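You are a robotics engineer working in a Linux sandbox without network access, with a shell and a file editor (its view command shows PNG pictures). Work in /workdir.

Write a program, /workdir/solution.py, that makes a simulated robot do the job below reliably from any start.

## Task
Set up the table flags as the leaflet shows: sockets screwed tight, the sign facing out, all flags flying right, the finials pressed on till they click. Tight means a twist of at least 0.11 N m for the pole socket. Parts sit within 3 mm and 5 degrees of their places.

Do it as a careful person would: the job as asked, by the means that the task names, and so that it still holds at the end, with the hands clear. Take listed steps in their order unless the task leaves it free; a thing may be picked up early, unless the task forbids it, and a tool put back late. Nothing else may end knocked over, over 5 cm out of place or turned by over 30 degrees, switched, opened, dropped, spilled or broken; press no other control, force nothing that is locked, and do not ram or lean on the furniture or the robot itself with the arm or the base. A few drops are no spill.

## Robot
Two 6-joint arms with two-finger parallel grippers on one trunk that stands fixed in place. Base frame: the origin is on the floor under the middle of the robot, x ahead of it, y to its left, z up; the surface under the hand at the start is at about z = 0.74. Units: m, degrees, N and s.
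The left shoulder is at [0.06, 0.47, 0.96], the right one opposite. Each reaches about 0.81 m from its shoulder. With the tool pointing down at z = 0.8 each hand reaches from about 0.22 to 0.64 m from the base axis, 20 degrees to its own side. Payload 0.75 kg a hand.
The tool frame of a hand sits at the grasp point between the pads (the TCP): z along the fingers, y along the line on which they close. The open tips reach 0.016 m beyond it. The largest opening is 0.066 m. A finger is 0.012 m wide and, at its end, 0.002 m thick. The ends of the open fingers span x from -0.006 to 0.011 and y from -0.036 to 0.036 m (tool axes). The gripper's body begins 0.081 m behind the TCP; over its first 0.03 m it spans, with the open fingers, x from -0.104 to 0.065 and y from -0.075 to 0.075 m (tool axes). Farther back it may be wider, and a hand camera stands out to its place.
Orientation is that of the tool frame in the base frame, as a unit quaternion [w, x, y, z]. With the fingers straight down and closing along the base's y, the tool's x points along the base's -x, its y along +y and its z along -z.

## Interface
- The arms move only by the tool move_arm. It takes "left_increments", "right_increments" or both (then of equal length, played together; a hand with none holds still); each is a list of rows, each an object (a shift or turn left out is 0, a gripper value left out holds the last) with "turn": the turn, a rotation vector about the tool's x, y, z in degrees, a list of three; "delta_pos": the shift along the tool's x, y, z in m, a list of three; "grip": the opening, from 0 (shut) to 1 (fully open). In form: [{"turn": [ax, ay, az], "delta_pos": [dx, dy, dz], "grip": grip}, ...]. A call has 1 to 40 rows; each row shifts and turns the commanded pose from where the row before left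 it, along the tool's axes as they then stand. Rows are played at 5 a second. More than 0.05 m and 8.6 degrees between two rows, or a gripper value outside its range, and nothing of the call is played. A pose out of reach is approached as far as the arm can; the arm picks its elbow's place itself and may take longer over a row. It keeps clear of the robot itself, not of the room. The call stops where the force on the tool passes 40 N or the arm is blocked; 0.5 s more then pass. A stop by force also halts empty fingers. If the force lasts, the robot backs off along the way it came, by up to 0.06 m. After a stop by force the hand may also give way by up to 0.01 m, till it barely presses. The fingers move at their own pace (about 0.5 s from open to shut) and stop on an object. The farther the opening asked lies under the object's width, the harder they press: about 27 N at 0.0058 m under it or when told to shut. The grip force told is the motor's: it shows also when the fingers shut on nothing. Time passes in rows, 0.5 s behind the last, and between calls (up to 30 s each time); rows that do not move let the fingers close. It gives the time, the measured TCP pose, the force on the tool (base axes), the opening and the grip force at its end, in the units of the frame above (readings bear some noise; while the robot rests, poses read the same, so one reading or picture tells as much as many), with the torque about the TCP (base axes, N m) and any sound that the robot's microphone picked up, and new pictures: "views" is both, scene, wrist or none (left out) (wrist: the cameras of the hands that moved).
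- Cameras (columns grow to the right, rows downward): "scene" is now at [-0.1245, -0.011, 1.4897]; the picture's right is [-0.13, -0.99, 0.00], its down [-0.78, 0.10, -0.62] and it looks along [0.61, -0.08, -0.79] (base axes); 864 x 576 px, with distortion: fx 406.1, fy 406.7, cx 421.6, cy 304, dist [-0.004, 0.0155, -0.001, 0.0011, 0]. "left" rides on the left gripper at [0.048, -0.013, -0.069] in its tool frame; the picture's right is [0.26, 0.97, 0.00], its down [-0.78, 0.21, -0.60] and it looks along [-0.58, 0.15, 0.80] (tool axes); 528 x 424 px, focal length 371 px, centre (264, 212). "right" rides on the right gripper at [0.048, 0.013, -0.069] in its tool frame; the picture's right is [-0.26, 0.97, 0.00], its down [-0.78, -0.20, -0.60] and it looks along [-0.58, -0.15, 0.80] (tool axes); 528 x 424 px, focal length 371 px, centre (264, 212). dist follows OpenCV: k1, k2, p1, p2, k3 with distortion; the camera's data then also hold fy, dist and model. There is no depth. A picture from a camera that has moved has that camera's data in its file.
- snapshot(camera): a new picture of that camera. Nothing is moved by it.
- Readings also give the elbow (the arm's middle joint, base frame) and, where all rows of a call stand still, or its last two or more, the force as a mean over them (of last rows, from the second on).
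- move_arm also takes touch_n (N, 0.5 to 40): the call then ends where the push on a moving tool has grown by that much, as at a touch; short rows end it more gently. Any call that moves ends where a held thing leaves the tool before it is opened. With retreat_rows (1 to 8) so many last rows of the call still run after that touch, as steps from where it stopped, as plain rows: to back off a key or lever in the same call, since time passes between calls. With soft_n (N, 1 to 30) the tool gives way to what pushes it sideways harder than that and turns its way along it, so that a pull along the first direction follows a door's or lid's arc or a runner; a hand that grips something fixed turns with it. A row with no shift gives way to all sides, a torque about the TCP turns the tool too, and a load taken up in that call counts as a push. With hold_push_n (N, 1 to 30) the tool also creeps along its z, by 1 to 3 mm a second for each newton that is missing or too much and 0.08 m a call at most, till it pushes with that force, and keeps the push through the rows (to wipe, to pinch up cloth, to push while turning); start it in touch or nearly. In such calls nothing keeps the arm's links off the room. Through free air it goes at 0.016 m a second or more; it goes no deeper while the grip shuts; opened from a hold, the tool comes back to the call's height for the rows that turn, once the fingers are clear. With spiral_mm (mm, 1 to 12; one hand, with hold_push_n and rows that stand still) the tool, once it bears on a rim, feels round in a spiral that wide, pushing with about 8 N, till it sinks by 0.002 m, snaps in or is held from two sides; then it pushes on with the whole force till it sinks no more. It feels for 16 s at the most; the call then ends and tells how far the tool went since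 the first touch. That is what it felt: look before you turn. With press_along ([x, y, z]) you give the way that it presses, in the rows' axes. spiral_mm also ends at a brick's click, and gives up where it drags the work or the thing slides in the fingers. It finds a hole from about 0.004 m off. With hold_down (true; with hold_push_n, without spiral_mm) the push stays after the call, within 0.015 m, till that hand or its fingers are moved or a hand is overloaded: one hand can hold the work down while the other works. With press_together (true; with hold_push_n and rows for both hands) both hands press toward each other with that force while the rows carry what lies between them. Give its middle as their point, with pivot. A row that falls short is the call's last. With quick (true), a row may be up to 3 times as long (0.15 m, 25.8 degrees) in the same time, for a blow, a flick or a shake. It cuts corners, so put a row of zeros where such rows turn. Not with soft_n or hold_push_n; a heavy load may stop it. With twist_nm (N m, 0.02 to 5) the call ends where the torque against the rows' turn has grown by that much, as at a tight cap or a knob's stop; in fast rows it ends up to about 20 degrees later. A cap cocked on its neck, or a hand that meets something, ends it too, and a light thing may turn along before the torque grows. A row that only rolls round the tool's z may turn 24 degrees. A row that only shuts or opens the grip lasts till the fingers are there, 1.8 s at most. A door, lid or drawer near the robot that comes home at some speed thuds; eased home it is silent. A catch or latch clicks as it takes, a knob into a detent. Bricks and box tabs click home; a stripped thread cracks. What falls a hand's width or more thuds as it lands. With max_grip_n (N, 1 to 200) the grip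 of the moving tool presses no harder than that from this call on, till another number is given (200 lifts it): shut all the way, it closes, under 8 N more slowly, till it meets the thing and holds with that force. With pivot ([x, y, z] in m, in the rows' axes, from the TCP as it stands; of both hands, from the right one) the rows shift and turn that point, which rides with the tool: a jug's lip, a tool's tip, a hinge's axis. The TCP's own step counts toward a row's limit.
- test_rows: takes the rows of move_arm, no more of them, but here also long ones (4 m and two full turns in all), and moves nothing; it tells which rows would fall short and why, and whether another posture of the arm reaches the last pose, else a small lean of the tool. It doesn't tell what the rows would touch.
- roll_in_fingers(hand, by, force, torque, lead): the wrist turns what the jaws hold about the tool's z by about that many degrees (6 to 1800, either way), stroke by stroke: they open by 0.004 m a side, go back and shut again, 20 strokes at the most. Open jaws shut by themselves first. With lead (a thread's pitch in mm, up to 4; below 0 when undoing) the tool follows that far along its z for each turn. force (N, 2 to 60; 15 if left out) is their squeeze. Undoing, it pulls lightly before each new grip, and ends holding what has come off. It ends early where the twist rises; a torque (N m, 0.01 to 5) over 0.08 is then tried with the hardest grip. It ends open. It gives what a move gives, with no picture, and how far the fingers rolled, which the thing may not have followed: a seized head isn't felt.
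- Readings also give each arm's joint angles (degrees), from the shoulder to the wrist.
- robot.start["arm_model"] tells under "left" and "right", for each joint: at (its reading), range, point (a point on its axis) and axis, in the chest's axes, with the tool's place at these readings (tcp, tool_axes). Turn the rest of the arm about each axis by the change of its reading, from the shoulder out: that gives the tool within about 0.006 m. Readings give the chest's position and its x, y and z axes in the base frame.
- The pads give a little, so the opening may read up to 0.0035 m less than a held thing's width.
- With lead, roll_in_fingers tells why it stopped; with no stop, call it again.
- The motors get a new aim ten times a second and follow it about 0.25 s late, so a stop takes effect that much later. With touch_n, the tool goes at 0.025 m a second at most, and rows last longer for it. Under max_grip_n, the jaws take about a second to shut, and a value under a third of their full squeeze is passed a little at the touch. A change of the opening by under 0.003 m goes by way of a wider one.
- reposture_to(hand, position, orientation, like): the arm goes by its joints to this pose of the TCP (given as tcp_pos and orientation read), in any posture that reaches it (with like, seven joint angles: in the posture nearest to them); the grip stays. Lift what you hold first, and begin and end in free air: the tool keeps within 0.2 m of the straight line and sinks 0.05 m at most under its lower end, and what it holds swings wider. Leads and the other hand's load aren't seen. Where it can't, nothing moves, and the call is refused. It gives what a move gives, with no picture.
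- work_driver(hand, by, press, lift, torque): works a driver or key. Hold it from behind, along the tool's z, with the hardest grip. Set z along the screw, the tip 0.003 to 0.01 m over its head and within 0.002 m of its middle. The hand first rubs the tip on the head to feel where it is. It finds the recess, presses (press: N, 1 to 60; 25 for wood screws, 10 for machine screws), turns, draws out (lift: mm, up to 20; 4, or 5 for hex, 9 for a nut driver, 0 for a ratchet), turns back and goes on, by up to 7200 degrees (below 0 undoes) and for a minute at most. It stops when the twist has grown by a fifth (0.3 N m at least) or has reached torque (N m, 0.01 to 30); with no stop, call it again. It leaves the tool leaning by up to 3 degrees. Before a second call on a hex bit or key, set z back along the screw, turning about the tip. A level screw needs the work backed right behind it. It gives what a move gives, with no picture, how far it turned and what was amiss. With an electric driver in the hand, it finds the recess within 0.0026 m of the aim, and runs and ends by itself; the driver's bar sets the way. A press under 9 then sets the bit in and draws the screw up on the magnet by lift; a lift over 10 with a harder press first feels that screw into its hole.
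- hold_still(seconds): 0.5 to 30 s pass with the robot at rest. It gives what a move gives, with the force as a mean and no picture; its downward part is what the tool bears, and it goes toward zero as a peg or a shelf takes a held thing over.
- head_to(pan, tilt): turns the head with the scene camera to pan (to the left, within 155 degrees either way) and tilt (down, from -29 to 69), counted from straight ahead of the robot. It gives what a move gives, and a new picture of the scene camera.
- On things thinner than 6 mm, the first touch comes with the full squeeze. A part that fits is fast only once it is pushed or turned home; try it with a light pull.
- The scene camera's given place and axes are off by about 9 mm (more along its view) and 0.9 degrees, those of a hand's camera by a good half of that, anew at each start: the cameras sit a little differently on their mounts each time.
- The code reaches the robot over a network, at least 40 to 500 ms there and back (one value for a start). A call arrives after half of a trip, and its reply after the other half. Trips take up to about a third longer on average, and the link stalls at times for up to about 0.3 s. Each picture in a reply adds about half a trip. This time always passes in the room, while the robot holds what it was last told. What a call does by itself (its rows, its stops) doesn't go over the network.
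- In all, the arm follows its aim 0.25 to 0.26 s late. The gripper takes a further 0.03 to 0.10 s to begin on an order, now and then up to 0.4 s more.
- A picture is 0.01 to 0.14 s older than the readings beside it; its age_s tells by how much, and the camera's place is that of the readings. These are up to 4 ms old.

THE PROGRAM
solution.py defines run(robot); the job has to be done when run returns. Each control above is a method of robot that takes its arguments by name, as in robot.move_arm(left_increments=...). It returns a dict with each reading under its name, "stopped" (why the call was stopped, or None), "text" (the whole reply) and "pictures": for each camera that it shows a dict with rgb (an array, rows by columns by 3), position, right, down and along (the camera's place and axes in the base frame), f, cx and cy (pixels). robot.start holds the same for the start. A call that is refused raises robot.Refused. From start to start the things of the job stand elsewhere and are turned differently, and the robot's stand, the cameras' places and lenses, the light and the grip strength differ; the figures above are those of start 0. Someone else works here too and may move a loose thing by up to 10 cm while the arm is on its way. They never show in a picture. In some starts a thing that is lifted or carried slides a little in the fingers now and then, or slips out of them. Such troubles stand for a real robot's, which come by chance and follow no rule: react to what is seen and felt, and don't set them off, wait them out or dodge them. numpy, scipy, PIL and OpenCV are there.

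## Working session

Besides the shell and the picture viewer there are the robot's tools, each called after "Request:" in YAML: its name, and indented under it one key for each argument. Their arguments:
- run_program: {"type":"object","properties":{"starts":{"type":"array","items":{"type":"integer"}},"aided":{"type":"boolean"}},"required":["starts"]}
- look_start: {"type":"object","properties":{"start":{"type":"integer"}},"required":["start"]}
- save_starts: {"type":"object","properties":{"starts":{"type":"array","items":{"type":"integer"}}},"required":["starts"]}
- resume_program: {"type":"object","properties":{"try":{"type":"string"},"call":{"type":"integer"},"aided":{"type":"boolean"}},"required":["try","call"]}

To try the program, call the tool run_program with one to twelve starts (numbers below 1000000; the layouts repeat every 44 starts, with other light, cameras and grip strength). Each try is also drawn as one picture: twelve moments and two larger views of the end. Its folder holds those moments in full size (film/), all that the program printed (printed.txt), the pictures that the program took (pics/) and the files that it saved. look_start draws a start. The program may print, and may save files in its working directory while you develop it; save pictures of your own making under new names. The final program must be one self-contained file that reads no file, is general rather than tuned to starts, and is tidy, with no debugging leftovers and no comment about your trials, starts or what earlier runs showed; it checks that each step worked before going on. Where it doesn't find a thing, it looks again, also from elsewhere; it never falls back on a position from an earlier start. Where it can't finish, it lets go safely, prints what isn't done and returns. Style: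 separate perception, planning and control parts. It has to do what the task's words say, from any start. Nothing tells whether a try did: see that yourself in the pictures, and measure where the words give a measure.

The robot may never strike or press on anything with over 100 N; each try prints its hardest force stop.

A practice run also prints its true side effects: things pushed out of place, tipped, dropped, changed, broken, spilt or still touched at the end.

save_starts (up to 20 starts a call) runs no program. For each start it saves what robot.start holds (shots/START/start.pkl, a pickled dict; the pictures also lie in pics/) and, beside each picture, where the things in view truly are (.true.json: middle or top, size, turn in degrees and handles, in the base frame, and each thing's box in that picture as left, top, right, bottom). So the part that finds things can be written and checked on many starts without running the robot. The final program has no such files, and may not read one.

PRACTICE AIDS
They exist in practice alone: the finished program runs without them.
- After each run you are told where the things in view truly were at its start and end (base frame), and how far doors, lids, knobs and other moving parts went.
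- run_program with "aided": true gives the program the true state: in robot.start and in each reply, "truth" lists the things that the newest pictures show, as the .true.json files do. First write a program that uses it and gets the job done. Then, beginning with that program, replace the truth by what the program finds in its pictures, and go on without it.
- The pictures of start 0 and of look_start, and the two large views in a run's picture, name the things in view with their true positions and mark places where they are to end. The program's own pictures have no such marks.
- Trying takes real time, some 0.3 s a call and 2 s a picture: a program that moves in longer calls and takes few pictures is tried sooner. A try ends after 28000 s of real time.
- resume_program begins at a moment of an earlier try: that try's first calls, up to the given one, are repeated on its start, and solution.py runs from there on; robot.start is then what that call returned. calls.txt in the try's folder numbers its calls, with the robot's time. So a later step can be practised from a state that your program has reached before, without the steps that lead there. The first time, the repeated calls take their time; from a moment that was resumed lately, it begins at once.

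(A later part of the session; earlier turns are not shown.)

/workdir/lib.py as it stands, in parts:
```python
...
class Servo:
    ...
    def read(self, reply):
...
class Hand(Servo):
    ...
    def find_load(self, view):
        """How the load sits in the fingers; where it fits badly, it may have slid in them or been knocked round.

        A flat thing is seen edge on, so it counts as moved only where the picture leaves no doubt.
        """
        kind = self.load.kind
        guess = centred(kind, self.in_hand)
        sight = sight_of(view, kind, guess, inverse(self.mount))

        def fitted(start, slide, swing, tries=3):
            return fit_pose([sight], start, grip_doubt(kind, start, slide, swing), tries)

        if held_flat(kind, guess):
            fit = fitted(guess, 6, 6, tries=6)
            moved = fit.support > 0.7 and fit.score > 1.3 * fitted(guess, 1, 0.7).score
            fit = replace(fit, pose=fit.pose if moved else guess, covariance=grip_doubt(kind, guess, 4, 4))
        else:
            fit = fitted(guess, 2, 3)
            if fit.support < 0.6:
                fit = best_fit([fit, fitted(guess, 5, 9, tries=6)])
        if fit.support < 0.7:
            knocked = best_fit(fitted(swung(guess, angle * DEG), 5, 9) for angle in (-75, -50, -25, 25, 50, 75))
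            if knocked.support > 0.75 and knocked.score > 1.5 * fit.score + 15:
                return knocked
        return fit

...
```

```bash
cd /workdir && cat dev/p5_skills.py
```

```text
# ---- taking and passing parts ----

LEAST_SUPPORT = {'socket': 0.55, 'finial': 0.55, 'pole': 0.35, 'flag': 0.35, 'sign': 0.35}


def calibrate(hand):
    """Learns anew how an arm bends, from pictures of the plinth."""
    hand.other.go_home()
    hand.calibration, supports = Calibration(hand.linkage, hand.calibration.base), []
    for tool in calibration_poses(hand):
        hand.travel(tool, FULL_OPENING)
        supports.append(hand.look(afresh=True).fit.support)
    hand.go_home()
    if sum(supports) < 3 * (0.77 - 0.08 * hand.whim):
        raise Setback(f'the {hand.side} hand does not find its bearings')


def look_at(hands, spot, slope):
    """Has the hand that can do it best take a picture of a spot: (hand, view)."""
    options = [(*viewpoint(hand.space(FULL_OPENING, ignore=[hand.other]), hand.mount, spot, slope), hand)
               for hand in hands]
    _, tool, hand = min(options, key=lambda option: option[0])
    if tool is None:
        raise Setback('no hand can get a close look')
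    hand.other.go_home()
    hand.travel(tool, FULL_OPENING)
    return hand, hand.look()


def close_on(hand, part, tool, doubt):
    """Goes to a tool pose on a part, following the part with the camera, and shuts the fingers on it."""
    on_part, where = inverse(part.pose) @ tool, part.pose
    middle = pose(carry(on_part, PAD))
    hand.travel(backed(tool), OPENING[part.kind])
    for distance, share in ((0.018, 1.0), (0.0, 0.1)):
        fit = hand.find(hand.look(), part.kind, where, seen_from(middle, doubt * share))
        if not fit.good or fit.support < LEAST_SUPPORT[part.kind]:
            raise Lost(f'the {part.kind} is not where it was')
        where = part.pose = fit.pose
        hand.slide(backed(where @ on_part, distance))
    hand.settle(where @ on_part)
    hand.grip(0)
    log('    opening', mm(hand.opening), hand.reply[hand.side + '_finger_force'])  #dev
    if abs(hand.opening + 0.0014 - (0.002 if on_cloth(part.kind, inverse(on_part)) else WIDTH[part.kind])) > 0.0022:
        raise Lost(f'the fingers missed the {part.kind}')
    hand.load, hand.load_width, hand.in_hand = part, hand.opening, centred(part.kind, inverse(hand.tool) @ where)


def take(hand, part, hold, giver=None):
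    """Grips a part as planned, and lifts it or has the giver let go of it."""
    space = hand.space(OPENING[part.kind], ignore=[part] if giver else [part, hand.other])
    tool = visit(space, part.kind, part.pose, 0.0 if giver else part.rise, hold.in_hand, -LENIENCE)[1]
    if tool is None:
        raise Setback(f'the {hand.side} hand cannot reach the {part.kind}')
    if giver:
        close_on(hand, part, tool, spread(3.5, 2.0))
        let_go(giver)
    else:
        hand.other.go_home()
        close_on(hand, part, tool, resting_doubt(part.pose, 4, 2, 1.5, 0.4 if part.upright else 3))
        hand.slide(shifted(hand.tool, part.rise * UP), step=0.006)
    if not hand.look().load_fit.good and hand.load_width < 0.002:
        hand.load = None
        raise Lost(f'the {part.kind} did not come along')


def let_go(hand):
    """Opens the fingers and draws them back, as far as the arm allows."""
    hand.load = None
    hand.grip(hand.load_width + 0.022)
    with suppress(Setback):
        hand.slide(backed(hand.tool))


def hover(hand, where, rise):
    """Brings the load to rise above a pose. Gives the tool's pose for the load at that pose."""
    kind = hand.load.kind
    for _ in range(3):
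        in_hand = hand.in_hand
        _, tool, raised = visit(hand.space(OPENING[kind], ignore=[hand.other]), kind, where, rise, in_hand, -LENIENCE)
        if tool is None:
            raise Setback(f'the {hand.side} hand cannot bring the {kind} to its place')
        hand.other.go_home()
        hand.travel(raised)
        hand.look()
        if angle_between(in_hand[:3, 2], hand.in_hand[:3, 2]) < 4 * DEG:
            break
    return tool


def aligned(hand, where):
    """The tool's pose that has the load at this pose; all but the sign keep their own heading."""
    held = hand.held
    if hand.load.kind != 'sign':
        where = pose(where[:3, 3], turn_between(held[:3, 2], where[:3, 2]) @ held[:3, :3])
    return where @ inverse(hand.in_hand)


def sink(hand, mouth, depth, force):
    """Lowers the load into a mouth till it stops under a push of force, or snaps in. Gives how deep it went."""
    foot, push = hand.in_hand[:3, 3], 0.0
    level, up = aligned(hand, mouth), mouth[:3, 2] if mouth[2, 2] > 0.9 else UP
    for _ in range(40):
        reached = mouth[2, 3] - hand.held[2, 3]
        stride = 0.002 if push else np.clip(depth - reached - 0.002, 0.003, 0.025 if reached > 0.005 else 0.003)
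        hand.nudge(shifted(level, -(reached + stride) * up), foot, push, free=reached + stride < -0.002)
        gained = mouth[2, 3] - hand.held[2, 3] - reached
        log('      sink', push, mm(hand.held[:3, 3] - mouth[:3, 3]), hand.force)  #dev
        if gained < 0.0008 and push >= force or reached + gained > depth + 0.005 or hand.heard_snap:
            break
        if gained < 0.0008 or gained > 0.002:
            push = np.clip(push + (force / 2 if gained < 0.0008 else -force / 2), 0, force)
    reached = mouth[2, 3] - hand.held[2, 3]
    hand.follow([hand.q], free=False)
    return reached


def set_down(hand, station):
    """Puts the load on the board and lets go of it."""
    part, hand.heard_snap = hand.load, False
    hover(hand, station, 0.015)
    hand.settle(aligned(hand, shifted(station, 0.006 * UP)), hand.in_hand[:3, 3])
    sink(hand, station, 0.004, 1.0)
    part.pose = pose(np.r_[hand.held[:2, 3], station[2, 3]], station[:3, :3])
    let_go(hand)


def lay_down(hand):
    """Leaves the load on a free spot of the board."""
    part = hand.load
    space = hand.space(OPENING[part.kind], ignore=[hand.other])
    spots = [pose([x, y, BOARD_Z]) for x, y in product((-0.12, -0.06, -0.02), np.arange(-0.2, 0.31, 0.05))]
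    spots = [spot for spot in spots if cdist(Part(part.kind, spot).beads()[:, :3], space.obstacles[:, :3]).min() > 0.03]
    if spots:
        set_down(hand, min(spots, key=lambda spot: visit(space, part.kind, spot, 0.015, hand.in_hand)[0]))


def hand_over(giver, station, next_holds):
    """Passes the load to the other hand in the air, in the easiest of the given holds."""
    part, taker = giver.load, giver.other
    hover(giver, station, 0.0)
    space = taking_space(taker, part, [giver.spheres(), giver.spheres(backed(giver.tool))])
    hold = best_grasp(space, part.kind, next_holds, part.pose, 0.0)[1]
    if hold is None:
        raise Setback(f'the {taker.side} hand cannot take the {part.kind} over')
    take(taker, part, hold, giver)


def fetch(hands, part, seat, rise):
    """Gets a part into a hand that can bring it to its seat, and gives that hand."""
    for _ in range(7):
        way = plan_carry(hands, part, seat, rise)
        if way.hand is None:
            raise Setback(f'neither hand can bring the {part.kind} to its place')
        log('plan', part.kind, '%.1f' % way.cost, way.hand.side, way.station is not None and mm(way.station[:3, 3]))  #dev
        if way.hand.load is not part:
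            take(way.hand, part, way.hold)
        elif way.station is None:
            return way.hand
        elif part.kind in SET_DOWN:
            set_down(way.hand, way.station)
        else:
            hand_over(way.hand, way.station, way.next_holds)
    raise Setback(f'the {part.kind} could not be passed on')


# ---- fitting one part into another ----

@dataclass
class Joint:
    """How deep a part goes over or into its bearer, how hard it is pushed, and how well it must be aimed."""
    depth: float
    force: float
    tolerance: float
    angle: float = 1.5 * DEG

    @property
    def rise(self):
        return self.depth + 0.014

    def is_home(self, reached):
        """A part that sinks too deep has gone down beside its bearer."""
        return 0.9 * self.depth - 0.0022 < reached < self.depth + min(0.0045, 0.35 * self.depth)


JOINTS = {'socket': Joint(0.007, 2, 0.0010), 'sign': Joint(0.007, 3, 0.0010, 0.6 * DEG),
          'pole': Joint(0.027, 3, 0.0007), 'flag': Joint(HEIGHT['mast'], 3, 0.0007), 'finial': Joint(0.0074, 5, 0.0007)}
BEARER_DOUBT = {'socket': spread(np.array([1.5, 1.5, 0.5]), 0.5), 'pole': spread(np.array([1.5, 1.5, 0.7]), 0.9),
                'mast': spread(np.array([2, 2, 0.7]), np.array([1, 1, 2.5]))}


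def mouth_of(kind, where):
    top = carry(where, HEIGHT[kind] * UP)
    return pose(top, where[:3, :3] if kind == 'slot' else turn_between(UP, where[:3, 2]))


class Aim:
    """Where a hand must take its load's foot to meet the top of a bearer, as pictures of both have shown it."""

    def __init__(self, hand, bearer):
        self.hand, self.bearer, self.watcher = hand, bearer, None
        self.pose, self.doubt = mouth_of(bearer.kind, bearer.pose), spread(2.5, 0.8)
        self.ray, self.depth_doubt = np.array([1.0, 0, 0]), 0.001

    @property
    def miss(self):
        """The load's pose as seen from the mouth."""
        return to_twist(inverse(self.pose) @ self.hand.held)

    def post_watcher(self, tools):
        """Brings the other hand's camera to the side, clear of this hand at the given poses."""
        hand, other = self.hand, self.hand.other
        space = other.space(FULL_OPENING, also=[hand.spheres(tool) for tool in tools])
        sight = self.bearer.top - carry(hand.tool, hand.mount[:3, 3])
        slope, width = (18 * DEG, 0.0) if self.bearer.kind in BEARER_DOUBT else (32 * DEG, 0.15)
        tool = viewpoint(space, other.mount, self.bearer.top, slope, width, across=sight)[1]
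        if tool is not None:
            other.travel(tool, FULL_OPENING)
            self.watcher, self.ray = other, unit(self.bearer.top - carry(tool, other.mount[:3, 3]))

    def find_bearer(self, hand, view):
        """The bearer in a picture. What belongs to the plinth is as well known as the hand's place."""
        kind, where = self.bearer.kind, self.bearer.pose
        if kind in BEARER_DOUBT:
            return hand.find(view, kind, where, BEARER_DOUBT[kind])
        return replace(view.fit, pose=where, covariance=seen_from(inverse(where) @ hand.tool, view.doubt))

    def take_in(self, load, bearer, blur=np.zeros(3)):
        """Takes in one picture's fits of the load and the bearer, with more doubt along blur. True if they served."""
        if not (load.good and bearer.good):
            return False
        believed = self.hand.held
        seen = self.pose @ inverse(mouth_of(self.bearer.kind, bearer.pose)) @ load.pose
        frame = inverse(pose(load.pose[:3, 3]))
        noise = (seen_from(frame @ load.pose, load.covariance) + seen_from(frame @ bearer.pose, bearer.covariance)
                 + spread(0.15, 0.2))
        noise[:3, :3] += np.outer(blur, blur)
        keyed = self.bearer.kind == 'slot'
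        swing = to_twist(believed @ inverse(seen))[3:] if keyed else np.cross(seen[:3, 2], believed[:3, 2])
        gain = self.doubt @ np.linalg.inv(self.doubt + noise)
        step = gain @ np.r_[believed[:3, 3] - seen[:3, 3], swing]
        self.pose = pose(self.pose[:3, 3] + step[:3], turn(step[3:] * [1, 1, keyed]) @ self.pose[:3, :3])
        self.doubt = self.doubt - gain @ self.doubt
        log('    aim step', mm(step[:3]), dg(step[3:]), 'miss', mm(self.miss[:3]), dg(self.miss[3:]), 'sd', mm(np.sqrt(np.diag(self.doubt))[:3]))  #dev
        return True

    def glance(self, jolt=0.0):
        """Looks with the holding hand's camera. After a touch the load may have shifted by jolt, in mm and degrees."""
        hand, before = self.hand, self.hand.held
        view = hand.look()
        self.pose = hand.held @ inverse(before) @ self.pose
        shift, swing = gap(before, hand.held)
        self.doubt = self.doubt + spread(0.6 + jolt + shift / MM, 0.3 + jolt + swing / DEG)
        if self.take_in(replace(view.load_fit, pose=hand.held), self.find_bearer(hand, view)):
            self.depth_doubt = 0.006
        return view

    def glance_round_load(self):
        """Where the load hides the bearer from its own hand's camera, the hand steps aside for a look."""
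        hand, view = self.hand, self.glance(jolt=0.5)
        start = shifted(hand.tool, (self.pose[2, 3] + 0.010 - hand.held[2, 3]) * UP)
        aside = side_step(hand.space(loaded=True), view, hand.mount, start, self.bearer)
        if aside is not None:
            log('    side step', mm(aside[:3, 3] - start[:3, 3]))  #dev
            hand.slide(start)
            hand.slide(aside)
            self.glance(jolt=1.0)
            hand.slide(start)

    def observe(self, jolt=0.0):
        """Looks with both cameras."""
        hand, watcher = self.hand, self.watcher
        self.glance(jolt)
        if watcher:
            view = watcher.look()
            bearer = self.find_bearer(watcher, view.behind(hand.load.solids()))
            guess = mouth_of(self.bearer.kind, bearer.pose) @ inverse(self.pose) @ hand.held
            load = watcher.find(view, hand.load.kind, guess, spread(2.0 + jolt / 2, 1.0 + jolt))
            self.take_in(load, bearer, self.depth_doubt * self.ray)

    def line_up(self, joint, offset):
        """Brings the load just over a pose that is given from the mouth, till the pictures show it there."""
        hand = self.hand
        for count in range(5):
            height = 0.003 if count or hand.held[2, 3] < (self.pose @ offset)[2, 3] + 0.009 else 0.007
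            goal = aligned(hand, shifted(self.pose @ offset, height * UP))
            hand.settle(goal, hand.in_hand[:3, 3], 0.8 * joint.tolerance, joint.angle, rounds=6)
            self.observe()
            skew = gap(hand.tool, aligned(hand, self.pose @ offset))[1]
            miss = (hand.held - self.pose @ offset)[:3, 3]
            if np.hypot(*miss[:2]) < joint.tolerance and skew < 1.5 * joint.angle and miss[2] < 0.006:
                return


def withdraw(hand, height):
    hand.slide(shifted(hand.tool, max(height, 0.002) * UP), step=0.006, free=False)


def plug(aim, joint, offset):
    """One try to put a round part on, aimed a little aside. True if it went all the way."""
    hand = aim.hand
    aim.line_up(joint, pose(offset))
    reached = sink(hand, aim.pose @ pose(offset), joint.depth, joint.force)
    log('    depth', mm(reached))  #dev
    if hand.heard_snap if hand.load.kind == 'finial' else joint.is_home(reached):
        return True
    withdraw(hand, max(reached, 0) + 0.004)
    return False


SIGN_TILT, SIGN_INSET, SIGN_DIP = 4 * DEG, 0.004, 0.0045
SIGN_PROBES = np.array([-0.4, -1.1, 0.3, -1.8, 1.0, -0.4, -2.5, 1.7]) * MM


def tilted_sign(end, tilt, corner):
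    """The sign's pose from the slot's mouth, with the lower corner of one end so far from its place."""
    pivot = np.array([0, end * 0.06, 0])
    return pose(pivot + corner, turn([-end * tilt, 0, 0])) @ pose(-pivot)


def highest_corner(offset):
    """The height of the sign's higher foot corner, from a twist of its pose."""
    return offset[2] + 0.06 * abs(offset[3])


def slot_in(aim, joint, offset):
    """One try to put the sign in: a corner first, then along to the slot's end, then level. True if it is in."""
    hand = aim.hand
    end = np.sign(hand.tool[1, 0] - 0.5 * hand.tool[1, 2])

    def corner():
        return carry(hand.in_hand, [0, end * 0.06, 0])

    def corner_from_mouth():
        return carry(inverse(aim.pose) @ hand.tool, corner())

    def over(aside, inset, height, tilt=SIGN_TILT):
        return aligned(hand, aim.pose @ tilted_sign(end, tilt, [aside, -end * inset, height]))

    aim.line_up(joint, tilted_sign(end, SIGN_TILT, [0, -end * SIGN_INSET, 0]))
    for aside in SIGN_PROBES + offset[0] / 3:
        hand.settle(over(aside, SIGN_INSET, 0.0025), corner(), 0.0004, joint.angle, rounds=3)
        for depth in (0.0005, 0.003, SIGN_DIP):
            hand.nudge(over(aside, SIGN_INSET, -depth), corner(), free=False, exact=depth < 0.001)
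        aim.observe(jolt=0.7)
        log('    probe', mm(aside), mm(corner_from_mouth()), plinth(hand.robot))  #dev
        if corner_from_mouth()[2] < -0.002:
            break
        withdraw(hand, 0.003)
    else:
        return False
    aside = corner_from_mouth()[0]
    for beyond in (0.003, 0.005):
        for height, share in ((-SIGN_DIP, 1), (-0.006, 0.6), (-0.007, 0.3), (-0.0075, 0)):
            hand.nudge(over(aside, -beyond, height, share * SIGN_TILT), corner(), free=False, exact=False)
        sink(hand, aim.pose @ pose([aside, end * 0.001, 0]), joint.depth, joint.force)
        aim.observe(jolt=2.0)
        if abs(aim.miss[0]) < 0.0024 and highest_corner(aim.miss) < -0.0025:
            return True
        if corner_from_mouth()[2] > -0.002:
            break
    withdraw(hand, 0.012)
    return False


# Along and across the watching camera's line of sight.
SEARCH_OFFSETS = np.array([(0, 0, 0), (0, 0, 0), (1.3, 0, 0), (-1.3, 0, 0), (2.6, 0, 0), (-2.6, 0, 0), (0, 1.1, 0),
                           (0, -1.1, 0)]) * MM


def mate(hand, bearer, seat):
    """Puts the load over or into its bearer, and keeps hold of it. Gives the hand that has the best view of it."""
    kind, hand.heard_snap = hand.load.kind, False
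    joint = JOINTS[kind]
    seated = hover(hand, seat, joint.rise)
    aim = Aim(hand, bearer)
    aim.post_watcher([seated, backed(seated)])
    offsets = SEARCH_OFFSETS @ turn_z(np.arctan2(aim.ray[1], aim.ray[0])).T
    try:
        for count, offset in enumerate(offsets):
            if kind in ('pole', 'flag') and count < 2:
                aim.glance_round_load()
            aim.observe(jolt=0.5)
            if (slot_in if kind == 'sign' else plug)(aim, joint, offset):
                return aim.watcher if aim.watcher and kind == 'sign' else hand
        raise Setback(f'the {kind} does not go onto the {bearer.kind}')
    except Setback:
        if hand.load:
            withdraw(hand, aim.pose[2, 3] + 0.014 - hand.held[2, 3])
        raise


def swing_flag(hand):
    """Turns the held flag or finial round its pole till the flag flies to the right."""
    for _ in range(3):
        error = yaw_of(hand.held)
        if abs(error) < 1.0 * DEG:
            return
        count = int(abs(error) / (4 * DEG)) + 1
        flags = [hand.held @ pose(rotation=turn_z(-error * k / count)) for k in range(1, count + 1)]
        hand.follow(hand.postures([flag @ inverse(hand.in_hand) for flag in flags]), free=False)
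        hand.look()


# ---- screwing ----

THREAD_TURN, THREAD_LENGTH = 1090 * DEG, 0.003
SNUG_TWIST, TIGHT_TWIST = 0.10, 0.15


class Screwing:
    """Turns a socket down its stud: in long strokes by its neck, then in short ones by its knurled base."""

    def __init__(self, socket, stud):
        self.socket, self.stud, self.turned, self.arc, self.hold = socket, stud, 0.0, None, None

    def tool_at(self, heading):
        self.socket.pose = pose(self.stud + max(0, 1 - self.turned / THREAD_TURN) * THREAD_LENGTH * UP)
        return pose(self.socket.foot, turn_z(heading)) @ inverse(self.hold.in_hand)

    def heading(self):
        return self.arc.outward + yaw_of(pose(rotation=turn_z(-self.arc.outward)) @ self.arc.hand.tool)

    def sweep(self, goal, step, **options):
        hand, start = self.arc.hand, self.heading()
        headings = np.linspace(start, goal, int(abs(goal - start) / step) + 2)[1:]
        return hand.follow(hand.postures([self.tool_at(heading) for heading in headings]), **options)

    def stroke(self, centre, half, step, twist):
        """One grip and turn; True if the twist rose to the limit. A hand that strays may drag the plinth along."""
        hand = self.arc.hand
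        centre = np.clip(centre, self.arc.low + half, self.arc.high - half)
        self.sweep(centre + half, 7.5 * DEG)
        hand.settle(self.tool_at(centre + half), tolerance=0.0007)
        start, axis = self.heading(), carry(hand.tool, self.hold.in_hand[:3, 3])
        hand.grip(0)
        width = hand.opening
        if not 0.014 < width < 0.030:
            raise Setback('the fingers missed the socket')
        stopped = not self.sweep(centre - half, step, twist_nm=twist, free=False)
        self.turned += start - self.heading()
        log('stroke', dg([start - self.arc.outward, self.heading() - self.arc.outward]), 'total', dg(self.turned), twist, stopped, mm(width), mm((self.tool_at(self.heading()) - hand.tool)[:3, 3]), hand.reply[hand.side + '_ft_torque'][2], peek(hand, self.stud))  #dev
        dragged = np.hypot(*(carry(hand.tool, self.hold.in_hand[:3, 3]) - axis)[:2]) > 0.0025
        hand.grip(width + 0.011)
        if dragged:
            log('dragged')  #dev
            self.sweep(centre, 7.5 * DEG)
            hand.calibration.loosen()
            hand.look()
        return stopped

    def approach(self, hold, heading, distances):
        hand, self.hold = self.arc.hand, hold
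        for distance in distances:
            hand.look()
            hand.slide(backed(self.tool_at(heading), distance))

    def tighten(self, hands):
        """Screws till the twist has reached its limit in several strokes."""
        arc = self.arc = max((widest_arc(hand, self.socket) for hand in hands), key=lambda arc: arc.merit)
        if arc.hand is None:
            raise Setback('neither hand can turn the socket')
        hand, short = arc.hand, min(16 * DEG, (arc.high - arc.low) / 2)
        middle, self.hold = np.clip(arc.outward, arc.low + short, arc.high - short), neck_grasp(arc.lean)
        log('arc', hand.side, dg([arc.low - arc.outward, arc.high - arc.outward]), arc.lean)  #dev
        hand.other.go_home()
        hand.travel(backed(self.tool_at(middle)), 0.030)
        self.approach(neck_grasp(arc.lean), middle, (0.018, 0.0))
        while self.turned < THREAD_TURN - 70 * DEG:
            half = min(arc.high - arc.low, THREAD_TURN - 50 * DEG - self.turned) / 2
            if self.stroke(middle, half, 6 * DEG, SNUG_TWIST) and self.turned > 0.85 * THREAD_TURN:
                break
        self.sweep(middle, 7.5 * DEG)
        hand.grip(0.040)
        self.approach(base_grasp(arc.lean), middle, (0.008, 0.0))
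        stops = 0
        for _ in range(14):
            stops += self.stroke(middle, short, 2 * DEG, TIGHT_TWIST) and self.turned > THREAD_TURN - 30 * DEG
            if stops >= 3 and self.turned > THREAD_TURN + 30 * DEG or stops >= 5:
                break
        hand.slide(backed(hand.tool))
        for each in hands:
            each.calibration.loosen()
        hand.look()
        if stops < 2:
            raise Setback('the socket does not get tight')
```

```bash
cd /workdir && cat dev/p6_job.py; cat t858.py
```

```text
# ======================================================================================
# The job
# ======================================================================================

PLACES = ('right', 'middle', 'left')
FLAG_COLOURS = ('purple', 'orange', 'teal')
KIT = ([('pole', 'brass')] * 3 + [('flag', colour) for colour in FLAG_COLOURS] + [('sign', 'red')]
       + [('socket', 'brass')] * 3 + [('finial', 'brass')] * 3)
HEAD_POSES = ((0, 52), (18, 58), (-18, 58), (0, 44))
LOOKOUTS = [np.array([x, y, BOARD_Z]) for x, y in product((0.1, -0.1), (0.25, 0.0, -0.25))]
SEATED_DOUBT = {'socket': spread(np.array([1.5, 1.5, 3]), 1.5), 'pole': spread(np.array([1.5, 1.5, 4]), 1.5),
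                'sign': spread(np.array([0.7, 1.5, 3]), np.array([2.5, 1, 0.6])), 'finial': spread(4, 3),
                'flag': spread(np.array([3, 4, 4]), np.array([2, 1.5, 3]))}
POLE_LEAN = 2 * DEG
TRIES = 5


class Job:
    """Keeps track of the parts, and takes the leaflet's steps in their order."""

    def __init__(self, robot):
        self.robot, self.hands, self.fitted = robot, [], {}
        self.parts = [Part('pole', pose(cup)) for cup in CUPS]
        self.board, self.halfway, self.screwing = np.eye(4), None, {}

    # ---- finding things ----

    def overviews(self):
        """Pictures of the board from one head pose after the other, each with the board's pose."""
        for pan, tilt in HEAD_POSES:
            view = View(self.robot.head_to(pan=pan, tilt=tilt)['pictures']['scene'])
            board = find_board(view)
            if board is not None:
                view.pose = self.board @ view.pose
                yield view, board

    def views(self):
        """Pictures to search for parts in: the head's first, then the hands'."""
        for hand in self.hands:
            hand.go_home()
        yield from (view for view, _ in self.overviews())
        for spot in LOOKOUTS:
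            yield look_at(self.hands, spot, 70 * DEG)[1]

    def take_stock(self, view):
        """Replaces what is known of the loose parts by what a picture shows."""
        survey = Survey(view, self.board)
        found = [part for part in self.parts if part.fitted]
        found += [pole for pole in (Part('pole', self.board @ pose(cup)) for cup in CUPS) if survey.shows(pole) > 0.25]
        for part in found:
            survey.explain(part.solids())
        for kind, colour in KIT:
            if sum((part.kind, part.colour) == (kind, colour) for part in found) < KIT.count((kind, colour)):
                where = survey.search(kind, colour)
                if where is not None:
                    found.append(Part(kind, where, colour))
                    survey.explain(found[-1].solids())
        self.parts[:] = found
        log_stock(self, view)  #dev

    def choose(self, kind, colour):
        """Finds a loose part of this kind. Those farthest right go first, as the places do, and lying ones last."""
        for view in self.views():
            self.take_stock(view)
            loose = [part for part in self.parts if (part.kind, part.colour) == (kind, colour) and not part.fitted]
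            lying = None
            for part in sorted(loose, key=lambda part: part.foot[1]):
                if part.upright and kind not in SET_DOWN or self.inspect(part):
                    if part.upright:
                        return part
                    lying = lying or part
            if lying:
                return lying
        raise Setback(f'no {kind} is to be found')

    def inspect(self, part):
        """Has a close look at how a round part stands or lies. False if it isn't there."""
        middle = (part.foot + part.top) / 2
        _, view = look_at(self.hands, middle, 50 * DEG)
        fit = identify(view, part.kind, middle)
        log_identify(self, view, part, fit)  #dev
        if fit.support < LEAST_SUPPORT[part.kind]:
            return False
        part.pose = fit.pose
        if part.upright:
            part.pose = pose(np.r_[part.foot[:2], surface_z(part.foot)])
        return True

    # ---- the steps ----

    def prepare(self):
        """Finds the board, and learns where the cameras sit and how the arms bend."""
        board = next((board for _, board in self.overviews()), None)
        if board is None:
            raise Setback('the board is not to be found')
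        if not self.hands:
            left, right = (Hand(self.robot, side, inverse(board), self.parts) for side in ('left', 'right'))
            self.hands, left.other, right.other = [left, right], right, left
        for hand in self.hands:
            with suppress(Setback):
                hand.slide(shifted(hand.tool, max(0, hand.home[2, 3] - hand.tool[2, 3]) * UP), step=0.03)
        self.take_stock(next(self.views()))
        for hand in self.hands:
            hand.find_mount()
            calibrate(hand)

    def install(self, kind, colour, bearer, place):
        """Fits a part of the kit onto its bearer, and checks that it stays there."""
        joint = JOINTS[kind]
        seat = mouth_of(bearer.kind, bearer.pose) @ pose(-joint.depth * UP)
        part = next((hand.load for hand in self.hands if hand.load), self.halfway) or self.choose(kind, colour)
        hand = fetch(self.hands, part, seat, joint.rise)
        viewer = mate(hand, bearer, seat)
        if kind == 'flag':
            with suppress(Setback):
                swing_flag(hand)
        let_go(hand)
        fit = self.find_seated(viewer, kind, seat)
        offset = to_twist(inverse(seat) @ fit.pose)
        log('  seated', kind, mm(offset[:3]), dg(offset[3:]))  #dev
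        if not fit.good:
            raise Lost(f'the {kind} did not stay on the {bearer.kind}')
        if (highest_corner(offset) if kind == 'sign' else offset[2]) > max(0.004, joint.depth / 4) and kind != 'finial':
            part.pose, part.rise, self.halfway = fit.pose, max(LIFT, joint.rise - offset[2]), part
            raise Setback(f'the {kind} is not all the way down')
        part.pose, part.fitted = seat, True
        self.fitted[kind, place], self.halfway = part, None

    def find_seated(self, viewer, kind, seat):
        """Looks for a part on its seat, if need be also from elsewhere."""
        guess = shifted(seat, 0.001 * UP)
        fit = viewer.find(viewer.look(), kind, guess, SEATED_DOUBT[kind])
        if not fit.good:
            with suppress(Setback):
                viewer, view = look_at(self.hands, carry(seat, HEIGHT[kind] / 2 * UP), 25 * DEG)
                fit = viewer.find(view, kind, guess, SEATED_DOUBT[kind])
        return fit

    def fit_socket(self, place):
        self.install('socket', 'brass', Part('stud', pose(STUDS[place])), place)

    def fit_sign(self):
        self.install('sign', 'red', Part('slot', pose(SLOT)), 1)

    def fit_pole(self, place):
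        self.install('pole', 'brass', self.fitted['socket', place], place)

    def fit_flag(self, place):
        pole = self.fitted['pole', place]
        self.install('flag', FLAG_COLOURS[place], pole, place)
        pole.pose = pose(pole.foot, turn([POLE_LEAN, 0, 0]))
        self.fitted['flag', place].pose = pole.pose @ pose(COLLAR * UP)

    def fit_finial(self, place):
        self.install('finial', 'brass', Part('mast', self.fitted['flag', place].pose), place)

    def tighten_socket(self, place):
        self.screwing.setdefault(place, Screwing(self.fitted['socket', place], STUDS[place])).tighten(self.hands)

    def check_flag(self, place):
        """Looks at a flag from above, and gives the angle by which it misses flying to the right."""
        flag, finial = self.fitted['flag', place], self.fitted['finial', place]
        hand, view = look_at(self.hands, carry(flag.pose, [0, -0.05, 0.07]), 65 * DEG)
        fit = hand.find(view, 'flag', flag.pose, spread(2, np.array([1, 1, 12])))
        log('  flag yaw', dg(yaw_of(fit.pose)))  #dev
        if not fit.good:
            raise Setback('the flag is not to be seen')
        flag.pose = flag.pose @ pose(rotation=turn_z(yaw_of(fit.pose) - yaw_of(flag.pose)))
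        finial.pose = flag.pose @ pose((HEIGHT['mast'] - JOINTS['finial'].depth) * UP)
        return abs(yaw_of(flag.pose))

    def turn_flag(self, place):
        """Turns a flag, together with its pole, by the finial."""
        flag, finial = self.fitted['flag', place], self.fitted['finial', place]
        hand, tool = plan_swing(self.hands, finial)
        if hand is None:
            raise Setback('neither hand can turn the flag')
        hand.other.go_home()
        close_on(hand, replace(finial), tool, spread(2.5, 1.5))
        with suppress(Setback):
            swing_flag(hand)
        let_go(hand)
        flag.pose = flag.pose @ pose(rotation=turn_z(-yaw_of(flag.pose)))

    def trim_flags(self):
        """Turns flags that don't fly to the right, till all do with none touched since."""
        for tolerance in np.linspace(1.6, 3.6, 7) * DEG:
            settled = True
            for place in range(len(PLACES)):
                if self.check_flag(place) > tolerance:
                    self.turn_flag(place)
                    settled = False
            if settled:
                return
        raise Setback('the flags do not stay turned')

    def steps(self):
        """What is to be done, in order: (name, action)."""
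        yield 'finding the board', self.prepare
        for place, name in enumerate(PLACES):
            yield f'putting the {name} socket on', partial(self.fit_socket, place)
            yield f'screwing the {name} socket tight', partial(self.tighten_socket, place)
        yield 'putting the sign in', self.fit_sign
        for words, action in (('putting the {} pole in', self.fit_pole), ('putting the {} flag on', self.fit_flag),
                              ('pressing the {} finial on', self.fit_finial)):
            for place, name in enumerate(PLACES):
                yield words.format(name), partial(action, place)
        yield 'setting the flags to fly right', self.trim_flags

    # ---- when something goes wrong ----

    def recover(self, setback):
        """Frees the empty hands and takes them out of the way. A small part that failed twice is gripped anew."""
        if isinstance(setback, Lost) and not any(hand.load for hand in self.hands):
            self.halfway = None
        for hand in sorted(self.hands, key=lambda hand: hand.load is not None):
            with suppress(Setback):
                if hand.load and hand.load.kind in SET_DOWN and hand.whim:
                    lay_down(hand)
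            with suppress(Setback):
                if not hand.load and gap(hand.tool, hand.home)[0] > 0.03:
                    hand.grip(min(hand.opening + 0.016, FULL_OPENING))
                    hand.slide(backed(hand.tool, 0.03))
            with suppress(Setback):
                if not hand.load:
                    hand.go_home()

    def follow_plinth(self):
        """If the plinth has been shoved, the frame goes with it, and the hands take their bearings anew."""
        if not self.hands or any(hand.load for hand in self.hands):
            return
        shove = find_shove(next(self.views()))
        if shove is not None:
            self.board = inverse(shove) @ self.board
            for hand in self.hands:
                hand.board = self.board
                hand.calibration = Calibration(hand.linkage, inverse(shove) @ hand.calibration.base)
            self.prepare()

    def attempt(self, name, action):
        """Tries a step till it works, each time a little differently. False if it never does."""
        for count in range(TRIES):
            for hand in self.hands:
                hand.whim = min(count, 2)
            log('STEP', name, self.robot.calls, self.robot.last['time_s'])  #dev
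            try:
                if count:
                    self.follow_plinth()
                action()
                return True
            except (Setback, np.linalg.LinAlgError) as setback:
                print(f'{name}: {setback}')
                log('SETBACK', setback)  #dev
                self.recover(setback)
        return False

    def finish(self):
        """Lays down whatever is still held, and takes the hands clear."""
        for hand in self.hands:
            if hand.load:
                with suppress(Setback):
                    lay_down(hand)
        self.recover(None)


def run(robot):
    job = Job(robot)
    steps = list(job.steps())
    while steps and job.attempt(*steps[0]):
        steps.pop(0)
    job.finish()
    print('Not done: ' + '; '.join(name for name, _ in steps) if steps else 'The table flags are set up.')
from ev import *
import glob, time
def one(run):
    out=[]; done=set()
    for r in records(run):
        k=kind_of(r)
        if k not in WIDTH or r['call'] in done or np.linalg.norm(inverse(r['to_camera'])[:3,3])>0.12: continue
        done.add(r['call'])
        if r['support']>0.72: continue
        s=sight_of(run,r); g=centred(k,r['guess'])
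        F=lambda start,a,b,t=3: fit_pose([s],start,grip_doubt(k,start,a,b),t)
        if held_flat(k,g): fit=F(g,6,6,6)
        else:
            fit=F(g,2,3)
            if fit.support<0.6: fit=best_fit([fit,F(g,5,9,6)])
        if fit.support>0.7: continue
        kn=best_fit(F(swung(g,a*DEG),5,9) for a in (-75,-50,-25,25,50,75))
        T=[t for t in r['truth'] or [] if NAMES.get(t['name'])==k]; t=max(T,key=lambda t:t['centre'][2]) if T else {}
        out.append((run,r['call'],k,fit.support,fit.points,fit.score,kn.support,kn.points,kn.score,angle_between(kn.pose[:3,2],g[:3,2])/DEG,t.get('tilt',-1)))
    return out
if __name__=='__main__':
    from multiprocessing import Pool
    runs=[p.split('/')[1] for p in sorted(glob.glob('runs/03[1-2]_*/fits.pkl')+glob.glob('runs/047*/fits.pkl'))]
    R=sum(Pool(2).map(one,runs),[]); print(len(R)); pickle.dump(R,open('t858.pkl','wb')); seen={}
    for r in R:
        if r[6]>0.62 and r[9]>10:
            key=(r[0],r[2]); seen[key]=seen.get(key,0)+1
            if seen[key]<=3: print(' %s %d %s fit %.2f/%d %.0f knocked %.2f/%d %.0f ang %.0f true tilt %.0f'%r)
```

```bash
cd /workdir && python3 - <<'E'
p='dev/p4_control.py'
s=open(p).read()
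s=s.replace("if knocked.support > 0.75 and knocked.score > 1.5 * fit.score + 15:","if knocked.support > max(0.75, fit.support + 0.3) and knocked.score > fit.score + 5:")
open(p,'w').write(s)
E
cat dev/p3z_grasps.py; cat dev/x17.py; ./build.sh dev/xbase.py dev/x17.py; awk 'length>120' lib.py | head; cat summ.sh
```

```text
# ---- grasps ----

PAD = np.array([0.003, 0.0, 0.006])
STAND_OFF = 0.045
WIDTH = {'socket': 0.0184, 'finial': 0.0166, 'pole': 0.008, 'flag': 0.014, 'sign': 0.004}
OPENING = {'socket': 0.040, 'finial': 0.036, 'pole': 0.030, 'flag': 0.034, 'sign': 0.024}


@dataclass(eq=False)
class Grasp:
    """A way to hold a part: the part's pose in the tool's frame, and how much it is disliked."""
    in_hand: np.ndarray
    cost: float


def grasp(height, lean, cost=0.0, heading=0, aside=0, short=0, shallow=0):
    """The pads meet at this height on the part, or short of it; in mm and degrees, and in the part's axes."""
    axes = grip_axes(heading * DEG, lean * DEG)
    spot = np.array([0, aside, height]) - turn_z(heading * DEG)[:, 0] * short - axes[:, 2] * shallow
    return Grasp(inverse(pose(spot * MM - axes @ PAD, axes)), cost)


FITTING_GRASPS = {
    'socket': ([grasp(29, lean, (lean / 50) ** 2) for lean in range(0, 71, 10)]
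               + [grasp(29, lean, 0.5 + (lean / 50) ** 2, shallow=4) for lean in (50, 60, 70)]),
    'finial': ([grasp(20.4, lean, ((lean - 35) / 40) ** 2) for lean in range(10, 91, 10)]
               + [grasp(20.4, lean, 0.5 + ((lean - 35) / 40) ** 2, shallow=4.5) for lean in range(40, 91, 10)]),
    'pole': [grasp(52, lean, ((lean - 50) / 30) ** 2) for lean in (50, 60, 70)],
    'flag': ([grasp(23, lean, ((lean - 50) / 40) ** 2 + (off / 45) ** 4, -90 + off, short=abs(off) / 13)
              for lean in (40, 50, 60, 70) for off in (-30, -15, 0, 15, 30, 40)]
             + [grasp(height, lean, cost + (off / 15) ** 2, 90 + off) for off in (-10, 0)
                for height, lean, cost in ((60, 10, 0.5), (60, 20, 0.5), (60, 30, 0.5), (62, 39, 1.5))]),
    'sign': [grasp(24, lean, (lean / 50) ** 2 + (aside / 50) ** 2, 90 * side, -aside * side)
             for lean in (0, 15, 30, 45) for side in (1, -1) for aside in (0, 20, 40)],
}
ODD_LEANS = (-110, -90, -70, -50, -40, -30, -20, 80, 100)
PASSING_GRASPS = {
    'socket': FITTING_GRASPS['socket'] + [grasp(29, lean, 1 + abs(lean) / 70, shallow=4) for lean in ODD_LEANS],
    'finial': FITTING_GRASPS['finial'] + [grasp(20.4, lean, 1 + abs(lean) / 70, shallow=4.5)
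                                          for lean in ODD_LEANS + (-140, -125, 115, 130, 145)],
    'pole': ([grasp(height, lean, ((lean - 50) / 40) ** 2) for height in (130, 155) for lean in (30, 45, 60, 75, 90)]
             + [grasp(height, lean, 3.0, shallow=6.5) for height in (52, 115) for lean in (60, 75, 90, 105)]),
    'flag': [grasp(58, lean, 0.0, 90, -80) for lean in (0, 15, 30, 45)],
    'sign': FITTING_GRASPS['sign'],
}


def on_cloth(kind, in_hand):
    return kind == 'flag' and carry(inverse(in_hand), PAD)[1] < -0.03


def held_flat(kind, in_hand):
    return kind == 'sign' or on_cloth(kind, in_hand)


def centred(kind, in_hand):
    """The nearest pose in the hand that the two flat pads allow."""
    normal, axis, spot = in_hand[:3, 0], in_hand[:3, 2], carry(inverse(in_hand), PAD)
    if held_flat(kind, in_hand):
        swing, spot = turn_between(normal, [0, np.sign(normal[1]), 0]), spot * [0, 1, 1]
    elif kind == 'finial':
        swing, spot = np.eye(3), BALL * UP
    else:
        swing, spot = turn_between(axis, unit(axis * [1, 0, 1])), spot * UP
    return pose(carry(in_hand, spot) * [1, 0, 1], swing @ in_hand[:3, :3]) @ pose(-spot)


def swung(in_hand, angle):
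    """A pose in the hand, turned about the line between the pads."""
    return pose(PAD, turn_y(angle)) @ pose(-PAD) @ in_hand


def grip_doubt(kind, in_hand, slide, swing):
    """The covariance of a held part that may slide and swing between the pads by so many mm and degrees."""
    shift, angle = (0.3, 0.4) if held_flat(kind, in_hand) else (0.8, 1.5)
    play = spread(np.array([slide, shift, slide]), np.array([angle, swing, angle]))
    return seen_from(inverse(in_hand) @ pose(PAD), play)


def tool_poses(kind, where, in_hand):
    """The tool's poses, with the fingers closing level, that hold a part at this pose."""
    if kind not in ROUND:
        return [where @ inverse(in_hand)]
    upright = where[2, 2] > 0.9
    spins = np.arange(0, 360, 10) * DEG - upright * yaw_of(where @ inverse(in_hand))
    tools = [where @ pose(rotation=turn_z(angle)) @ inverse(in_hand) for angle in spins]
    return [tool for tool in tools if upright or abs(tool[2, 1]) < 0.09]


def backed(tool, distance=STAND_OFF):
    return tool @ pose([0, 0, -distance])


def visit(space, kind, where, rise, in_hand, keep=0.0):
    """The easiest way to take or leave a part that goes up by rise: (cost, tool pose, raised tool pose).

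    A flag turns on its pole, so high up it may fly another way.
    """
    def moved(tool, swing, height):
        return shifted(where, height * UP) @ pose(rotation=turn_z(swing * DEG)) @ inverse(where) @ tool

    swings = range(-45, 46, 15) if kind == 'flag' and rise > HEIGHT[kind] else [0]
    runs = ([tool, backed(tool), moved(tool, swing, rise)] + [moved(tool, swing, 0.0)] * bool(swing)
            for tool in tool_poses(kind, where, in_hand) for swing in swings)
    cost, run = space.easiest(runs, lambda run: gap(run[0], run[2])[1], keep)
    return (cost, run[0], run[2]) if run else (cost, None, None)


# ---- where to look from ----

def viewpoint(space, mount, spot, slope, width=0.0, across=None):
    """A tool pose whose camera has a clear sight of a spot and so much round it: (cost, pose).

    The camera looks down at about the given slope and, if it can, at right angles to across.
    """
    def aimed(heading, lean, distance):
        axes = grip_axes(heading * DEG, lean * DEG)
        ray = axes @ mount[:3, :3] @ unit([0, -0.28 if width else -0.12, 1])
        return [pose(spot - distance * ray - axes @ mount[:3, 3], axes)]

    def dislike(run):
        line = carry(run[0], mount[:3, 3]) - spot
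        distance, ray = np.linalg.norm(line), unit(line)
        sight = spot + np.arange(0.03, distance, 0.008)[:, None] * ray
        blocked = space.room(np.c_[sight, np.full(len(sight), 0.005)]) < 0
        skew = 0.0 if across is None else ray @ unit(across * [1, 1, 0])
        return (5 * blocked + 6 * skew ** 2 + 6 * (np.arcsin(ray[2]) - slope) ** 2
                + ((distance - 0.13 - 0.45 * width) / 0.12) ** 2)

    choices = (aimed(*entry) for entry in product(range(-100, 101, 10), range(-20, 71, 15), (0.14, 0.18, 0.23, 0.29)))
    cost, run = space.easiest(choices, dislike, keep=0.012)
    return cost, run and run[0]


def side_step(space, view, mount, start, bearer):
    """Where a hand's camera, covered as in the view, sees a bearer's top better than at start; None if nowhere near."""
    def seen(tool):
        to_camera = inverse(tool @ mount)
        top = [carry(to_camera, bearer.top)]
        return sum((cdist(points, top) < 0.045).sum() for _, points, _ in view.outline(bearer.solids(), to_camera))

    steps = product((0.0, -0.025, -0.05, -0.08, -0.11), (0.0, -0.02, 0.02, -0.04, 0.04), [0.0])
    goals = [shifted(start, turn_z(yaw_of(start)) @ step) for step in steps]
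    runs = [between(start, goal, 4) for goal in goals if seen(goal) > 1.6 * seen(start) + 15]
    run = space.easiest(runs, lambda run: 12 * gap(start, run[-1])[0] - 0.1 * seen(run[-1]))[1]
    return run and run[-1]


def calibration_poses(hand):
    """Unlike tool poses from which the plinth is in full view, the farthest first."""
    sign = hand.linkage.sign
    for aside, slope, width, heading in ((0.02, 50, 0.35, 10), (0.06, 70, 0.2, 50), (0.04, 40, 0.15, 25)):
        spot, across = np.array([0.06, -sign * aside, PLINTH_Z]), turn_z(sign * heading * DEG)[:, 1]
        tool = viewpoint(hand.space(FULL_OPENING), hand.mount, spot, slope * DEG, width, across)[1]
        if tool is not None:
            yield tool


# ---- how to turn a socket ----

@dataclass
class Arc:
    """The headings between which a hand can turn a socket, and the one that points away from its shoulder."""
    merit: float = -np.inf
    hand: object = None
    lean: float = 0.0
    low: float = 0.0
    high: float = 0.0
    outward: float = 0.0


def neck_grasp(lean):
    return grasp(28, lean)


def base_grasp(lean):
    """The fingertips on a socket's base, with their lowest corner just clear of the plinth."""
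    return grasp(2.4 + 3.9 * np.cos(lean * DEG) + 6.4 * np.sin(lean * DEG), lean, shallow=5)


def outward(hand, spot):
    """The heading from a hand's shoulder to a spot."""
    away = spot - carry(hand.calibration.base, hand.linkage.shoulder)
    return np.arctan2(away[1], away[0])


def widest_arc(hand, socket):
    """The lean and headings that give a hand long strokes on a socket. A stretched arm would drag the plinth."""
    space, best = hand.space(0.030, ignore=[socket, hand.other]), Arc()
    away = outward(hand, socket.foot)

    def bend(lean, heading):
        """How far elbow and wrist are from being straight, or zero where the hand is not free."""
        where = pose(socket.foot, turn_z(heading))
        neck, base = (where @ inverse(hold(lean).in_hand) for hold in (neck_grasp, base_grasp))
        q = space.posture(base)
        free = q is not None and space.easiest([[neck, backed(neck)]])[0] < 3 + space.whim
        return min(q[2], 3.5 * q[4]) if free else 0.0

    for lean in range(0, 71, 10):
        bends = {heading: bend(lean, heading) for heading in away + np.arange(-100, 101, 5) * DEG}
        for least in np.array([53, 45, 30]) * DEG:
            for enough, group in groupby(bends, key=lambda heading: bends[heading] > least):
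                run = list(group)
                if enough and len(run) > 4:
                    merit = np.log(run[-1] - run[0]) - 0.7 * lean * DEG + 2.5 * least
                    best = max(best, Arc(merit, hand, lean, run[0], run[-1], away), key=lambda arc: arc.merit)
    return best


# ---- how to carry a part ----

# Once a part is held, a way may pass this much closer to things than a plan would.
LENIENCE = 0.003


@dataclass
class Carry:
    """How a part gets to its place: the hand that takes it and, if it must be gripped anew, where and how."""
    cost: float = np.inf
    hand: object = None
    hold: Grasp = None
    station: np.ndarray = None
    next_holds: dict = None


def stations(part, base, parts, lying=False):
    """Poses between the two arms at which a part can be gripped anew: on the board, or in the air."""
    middle = base[1, 3]
    if part.kind not in SET_DOWN:
        yaws = (0,) if part.kind in ROUND else (-20, 0, 20)
        return [pose([base[0, 3] + x, middle + y, 0.86], turn_z(yaw * DEG))
                for x, y, yaw in product((0.24, 0.30), (-0.06, 0, 0.06), yaws)]
    spots = [np.array([x, middle + y, BOARD_Z])
             for x, y in product((-0.125, -0.085, -0.045), (-0.1, -0.05, 0, 0.05, 0.1, 0.2))]
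    others = np.concatenate([FIXED_BEADS] + [other.beads() for other in parts if other is not part])
    spots = [spot for spot in spots if cdist([spot], others[:, :3]).min() > 0.045]
    if lying:
        return [shifted(rest, spot) for spot in spots[::2] for rest, _ in resting_poses(part.kind)[1::2]]
    return [pose(spot) for spot in spots]


def grasp_costs(space, kind, grasps, where, rise):
    """The cost of each grasp that can take or leave a part at this pose."""
    costs = {hold: visit(space, kind, where, rise, hold.in_hand)[0] for hold in grasps}
    return {hold: cost for hold, cost in costs.items() if np.isfinite(cost)}


def best_grasp(space, kind, costs, where, rise):
    """Of grasps with their costs so far, the best that also serves at this pose: (cost, grasp, tool pose)."""
    best = np.inf, None, None
    for hold in sorted(costs, key=lambda hold: costs[hold] + hold.cost):
        if costs[hold] + hold.cost < best[0]:
            cost, tool, _ = visit(space, kind, where, rise, hold.in_hand)
            best = min(best, (costs[hold] + hold.cost + cost, hold, tool), key=lambda entry: entry[0])
    return best


def taking_space(taker, part, giver_spheres):
    """The room for a hand that takes a part from the other one, with its fingers open and shut."""
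    space = taker.space(OPENING[part.kind], ignore=[part, taker.other], also=giver_spheres)
    space.moving = np.r_[space.moving, hand_beads(WIDTH[part.kind])[:2 * len(FINGER_BEADS)]]
    return space


def plan_passing(part, giver, taker, next_holds, extra, limit, lying=False):
    """The easiest way, costing under limit, for the giver to bring a part to where the taker gets a next hold."""
    kind, best = part.kind, Carry(limit)
    least = extra + min((cost + hold.cost for hold, cost in next_holds.items()), default=np.inf)
    if least >= limit or taker.load is part and taker is not giver:
        return Carry()
    space, lift = giver.space(OPENING[kind], ignore=[part, giver.other]), LIFT if kind in SET_DOWN else 0.0
    if giver.load is part:
        picks = {Grasp(giver.in_hand, 0.0): 0.0}
    else:
        picks = grasp_costs(space, kind, PASSING_GRASPS[kind], part.pose, part.rise)
    for station in stations(part, giver.calibration.base, giver.parts, lying):
        first, hold, tool = best_grasp(space, kind, picks, station, lift)
        if first + least < best.cost:
            there = [] if kind in SET_DOWN else [giver.spheres(tool), giver.spheres(backed(tool))]
            second = best_grasp(taking_space(taker, part, there), kind, next_holds, station, lift)[0]
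            best = min(best, Carry(first + extra + second, giver, hold, station, next_holds), key=lambda way: way.cost)
    return best if best.hand else Carry()


def plan_carry(hands, part, seat, rise):
    """The easiest way to bring a part, loose or held, to a seat that it goes down into from rise above."""
    kind, best = part.kind, Carry()
    holder = next((hand for hand in hands if hand.load is part), None)
    spaces = {hand: hand.space(OPENING[kind], ignore=[part, hand.other]) for hand in hands}
    if holder and not on_cloth(kind, holder.in_hand):
        if np.isfinite(visit(spaces[holder], kind, seat, rise, holder.in_hand, -LENIENCE)[0]):
            return Carry(0.0, holder)
    fits = {hand: grasp_costs(spaces[hand], kind, FITTING_GRASPS[kind], seat, rise) for hand in hands}
    for hand in [] if holder else hands:
        cost, hold, _ = best_grasp(spaces[hand], kind, fits[hand], part.pose, part.rise)
        best = min(best, Carry(cost, hand, hold), key=lambda way: way.cost)
    pairs = [(giver, taker) for giver, taker in product(hands, hands) if giver is not taker or kind in SET_DOWN]
    detours = [(giver, taker, fits[taker], 2.0, False) for giver, taker in pairs]
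    if kind in SET_DOWN and not part.upright:
        detours += [(giver, taker, fits[taker], 4.0, True) for giver, taker in pairs]
    if kind not in SET_DOWN and holder:
        any_hold = dict.fromkeys(FITTING_GRASPS[kind] + PASSING_GRASPS[kind], 0.0)
        detours += [(holder, holder.other, any_hold, 30.0, False)]
    for giver, taker, next_holds, extra, lying in detours:
        detour = plan_passing(part, giver, taker, next_holds, extra, best.cost, lying)
        best = min(best, detour, key=lambda way: way.cost)
    return best


def plan_swing(hands, finial):
    """The hand and tool pose with which a seated finial is best gripped."""
    best, holds = (np.inf, None, None), dict.fromkeys(FITTING_GRASPS['finial'], 0.0)
    for hand in hands:
        space = hand.space(OPENING['finial'], ignore=[finial, hand.other])
        cost, _, tool = best_grasp(space, 'finial', holds, finial.pose, 0.0)
        best = min(best, (cost, hand, tool), key=lambda entry: entry[0])
    return best[1:]
RECORD = True
_take = take
DISTURB = {}
def take(hand, part, hold, giver=None):
    if giver or part.kind not in DISTURB: return _take(hand, part, hold, giver)
    slide, angles = DISTURB.pop(part.kind)
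    space = hand.space(OPENING[part.kind], ignore=[part, hand.other])
    for angle in angles:
        real = swung(hold.in_hand, angle * DEG) @ pose(np.array(slide) * MM)
        cost = visit(space, part.kind, part.pose, part.rise, real)[0]
        if cost < 4: break
    else:
        log('NO DISTURBANCE'); return _take(hand, part, hold, giver)
    _take(hand, part, Grasp(real, 0))
    log('DISTURBED', part.kind, slide, angle, 'real pad', mm(carry(inverse(hand.in_hand), PAD)))
    real = hand.in_hand; believed = hand.held @ inverse(real) @ real @ inverse(hold.in_hand)
    try: hand.slide(shifted(hand.tool, 0.04 * UP)); hand.slide(shifted(believed, 0.045 * UP))
    except Lost: raise
    except Setback as e: log('could not turn', e)
    hand.in_hand = hold.in_hand
    hand.look()
    log('AFTER', part.kind, 'err', mm(gap(real, hand.in_hand)[0]), dg(angle_between(real[:3, 2], hand.in_hand[:3, 2])))
def run(robot):
    job = Job(spy(robot)); rng = np.random.default_rng(int(abs(robot.start['left_tcp_pos'][0]) * 1e4)); s = lambda: rng.choice([-1, 1])
    a, b, c = s(), s(), s()
    DISTURB.update(socket=([0, 0, -7], [10 * a, -10 * a, 0]), sign=([0, 4 * s(), -6], [8 * b, -8 * b]), pole=([0, 0, -9], [35 * c, -35 * c, 20 * c, -20 * c]),
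                   flag=([0, 4, -5], [55, 40, -25, 25, -12, 12]), finial=([0, 0, -1], [35 * a, -35 * a, 20, -20]))
    do_steps(job, [0, 5, 6, 7, 10, 13, 16])
#!/bin/bash
# summ.sh NNN: short summary of each start of a run
for d in /workdir/runs/$1_*; do echo "== $(basename $d) $(grep ^END $d/dev.txt) | probes $(grep -c '^    probe' $d/dev.txt) | tries $(awk '/^STEP/{if(n>1)printf "%s:%d ",s,n; n=0; s=$4 $5} /^    depth/{n++} END{if(n>1)printf "%s:%d",s,n}' $d/dev.txt) | yaw $(grep '  flag yaw' $d/dev.txt | awk '{printf "%s ",$3}')"; grep -E "heard" $d/dev.txt | grep -v snap | cut -c1-100 | head -3; done
```

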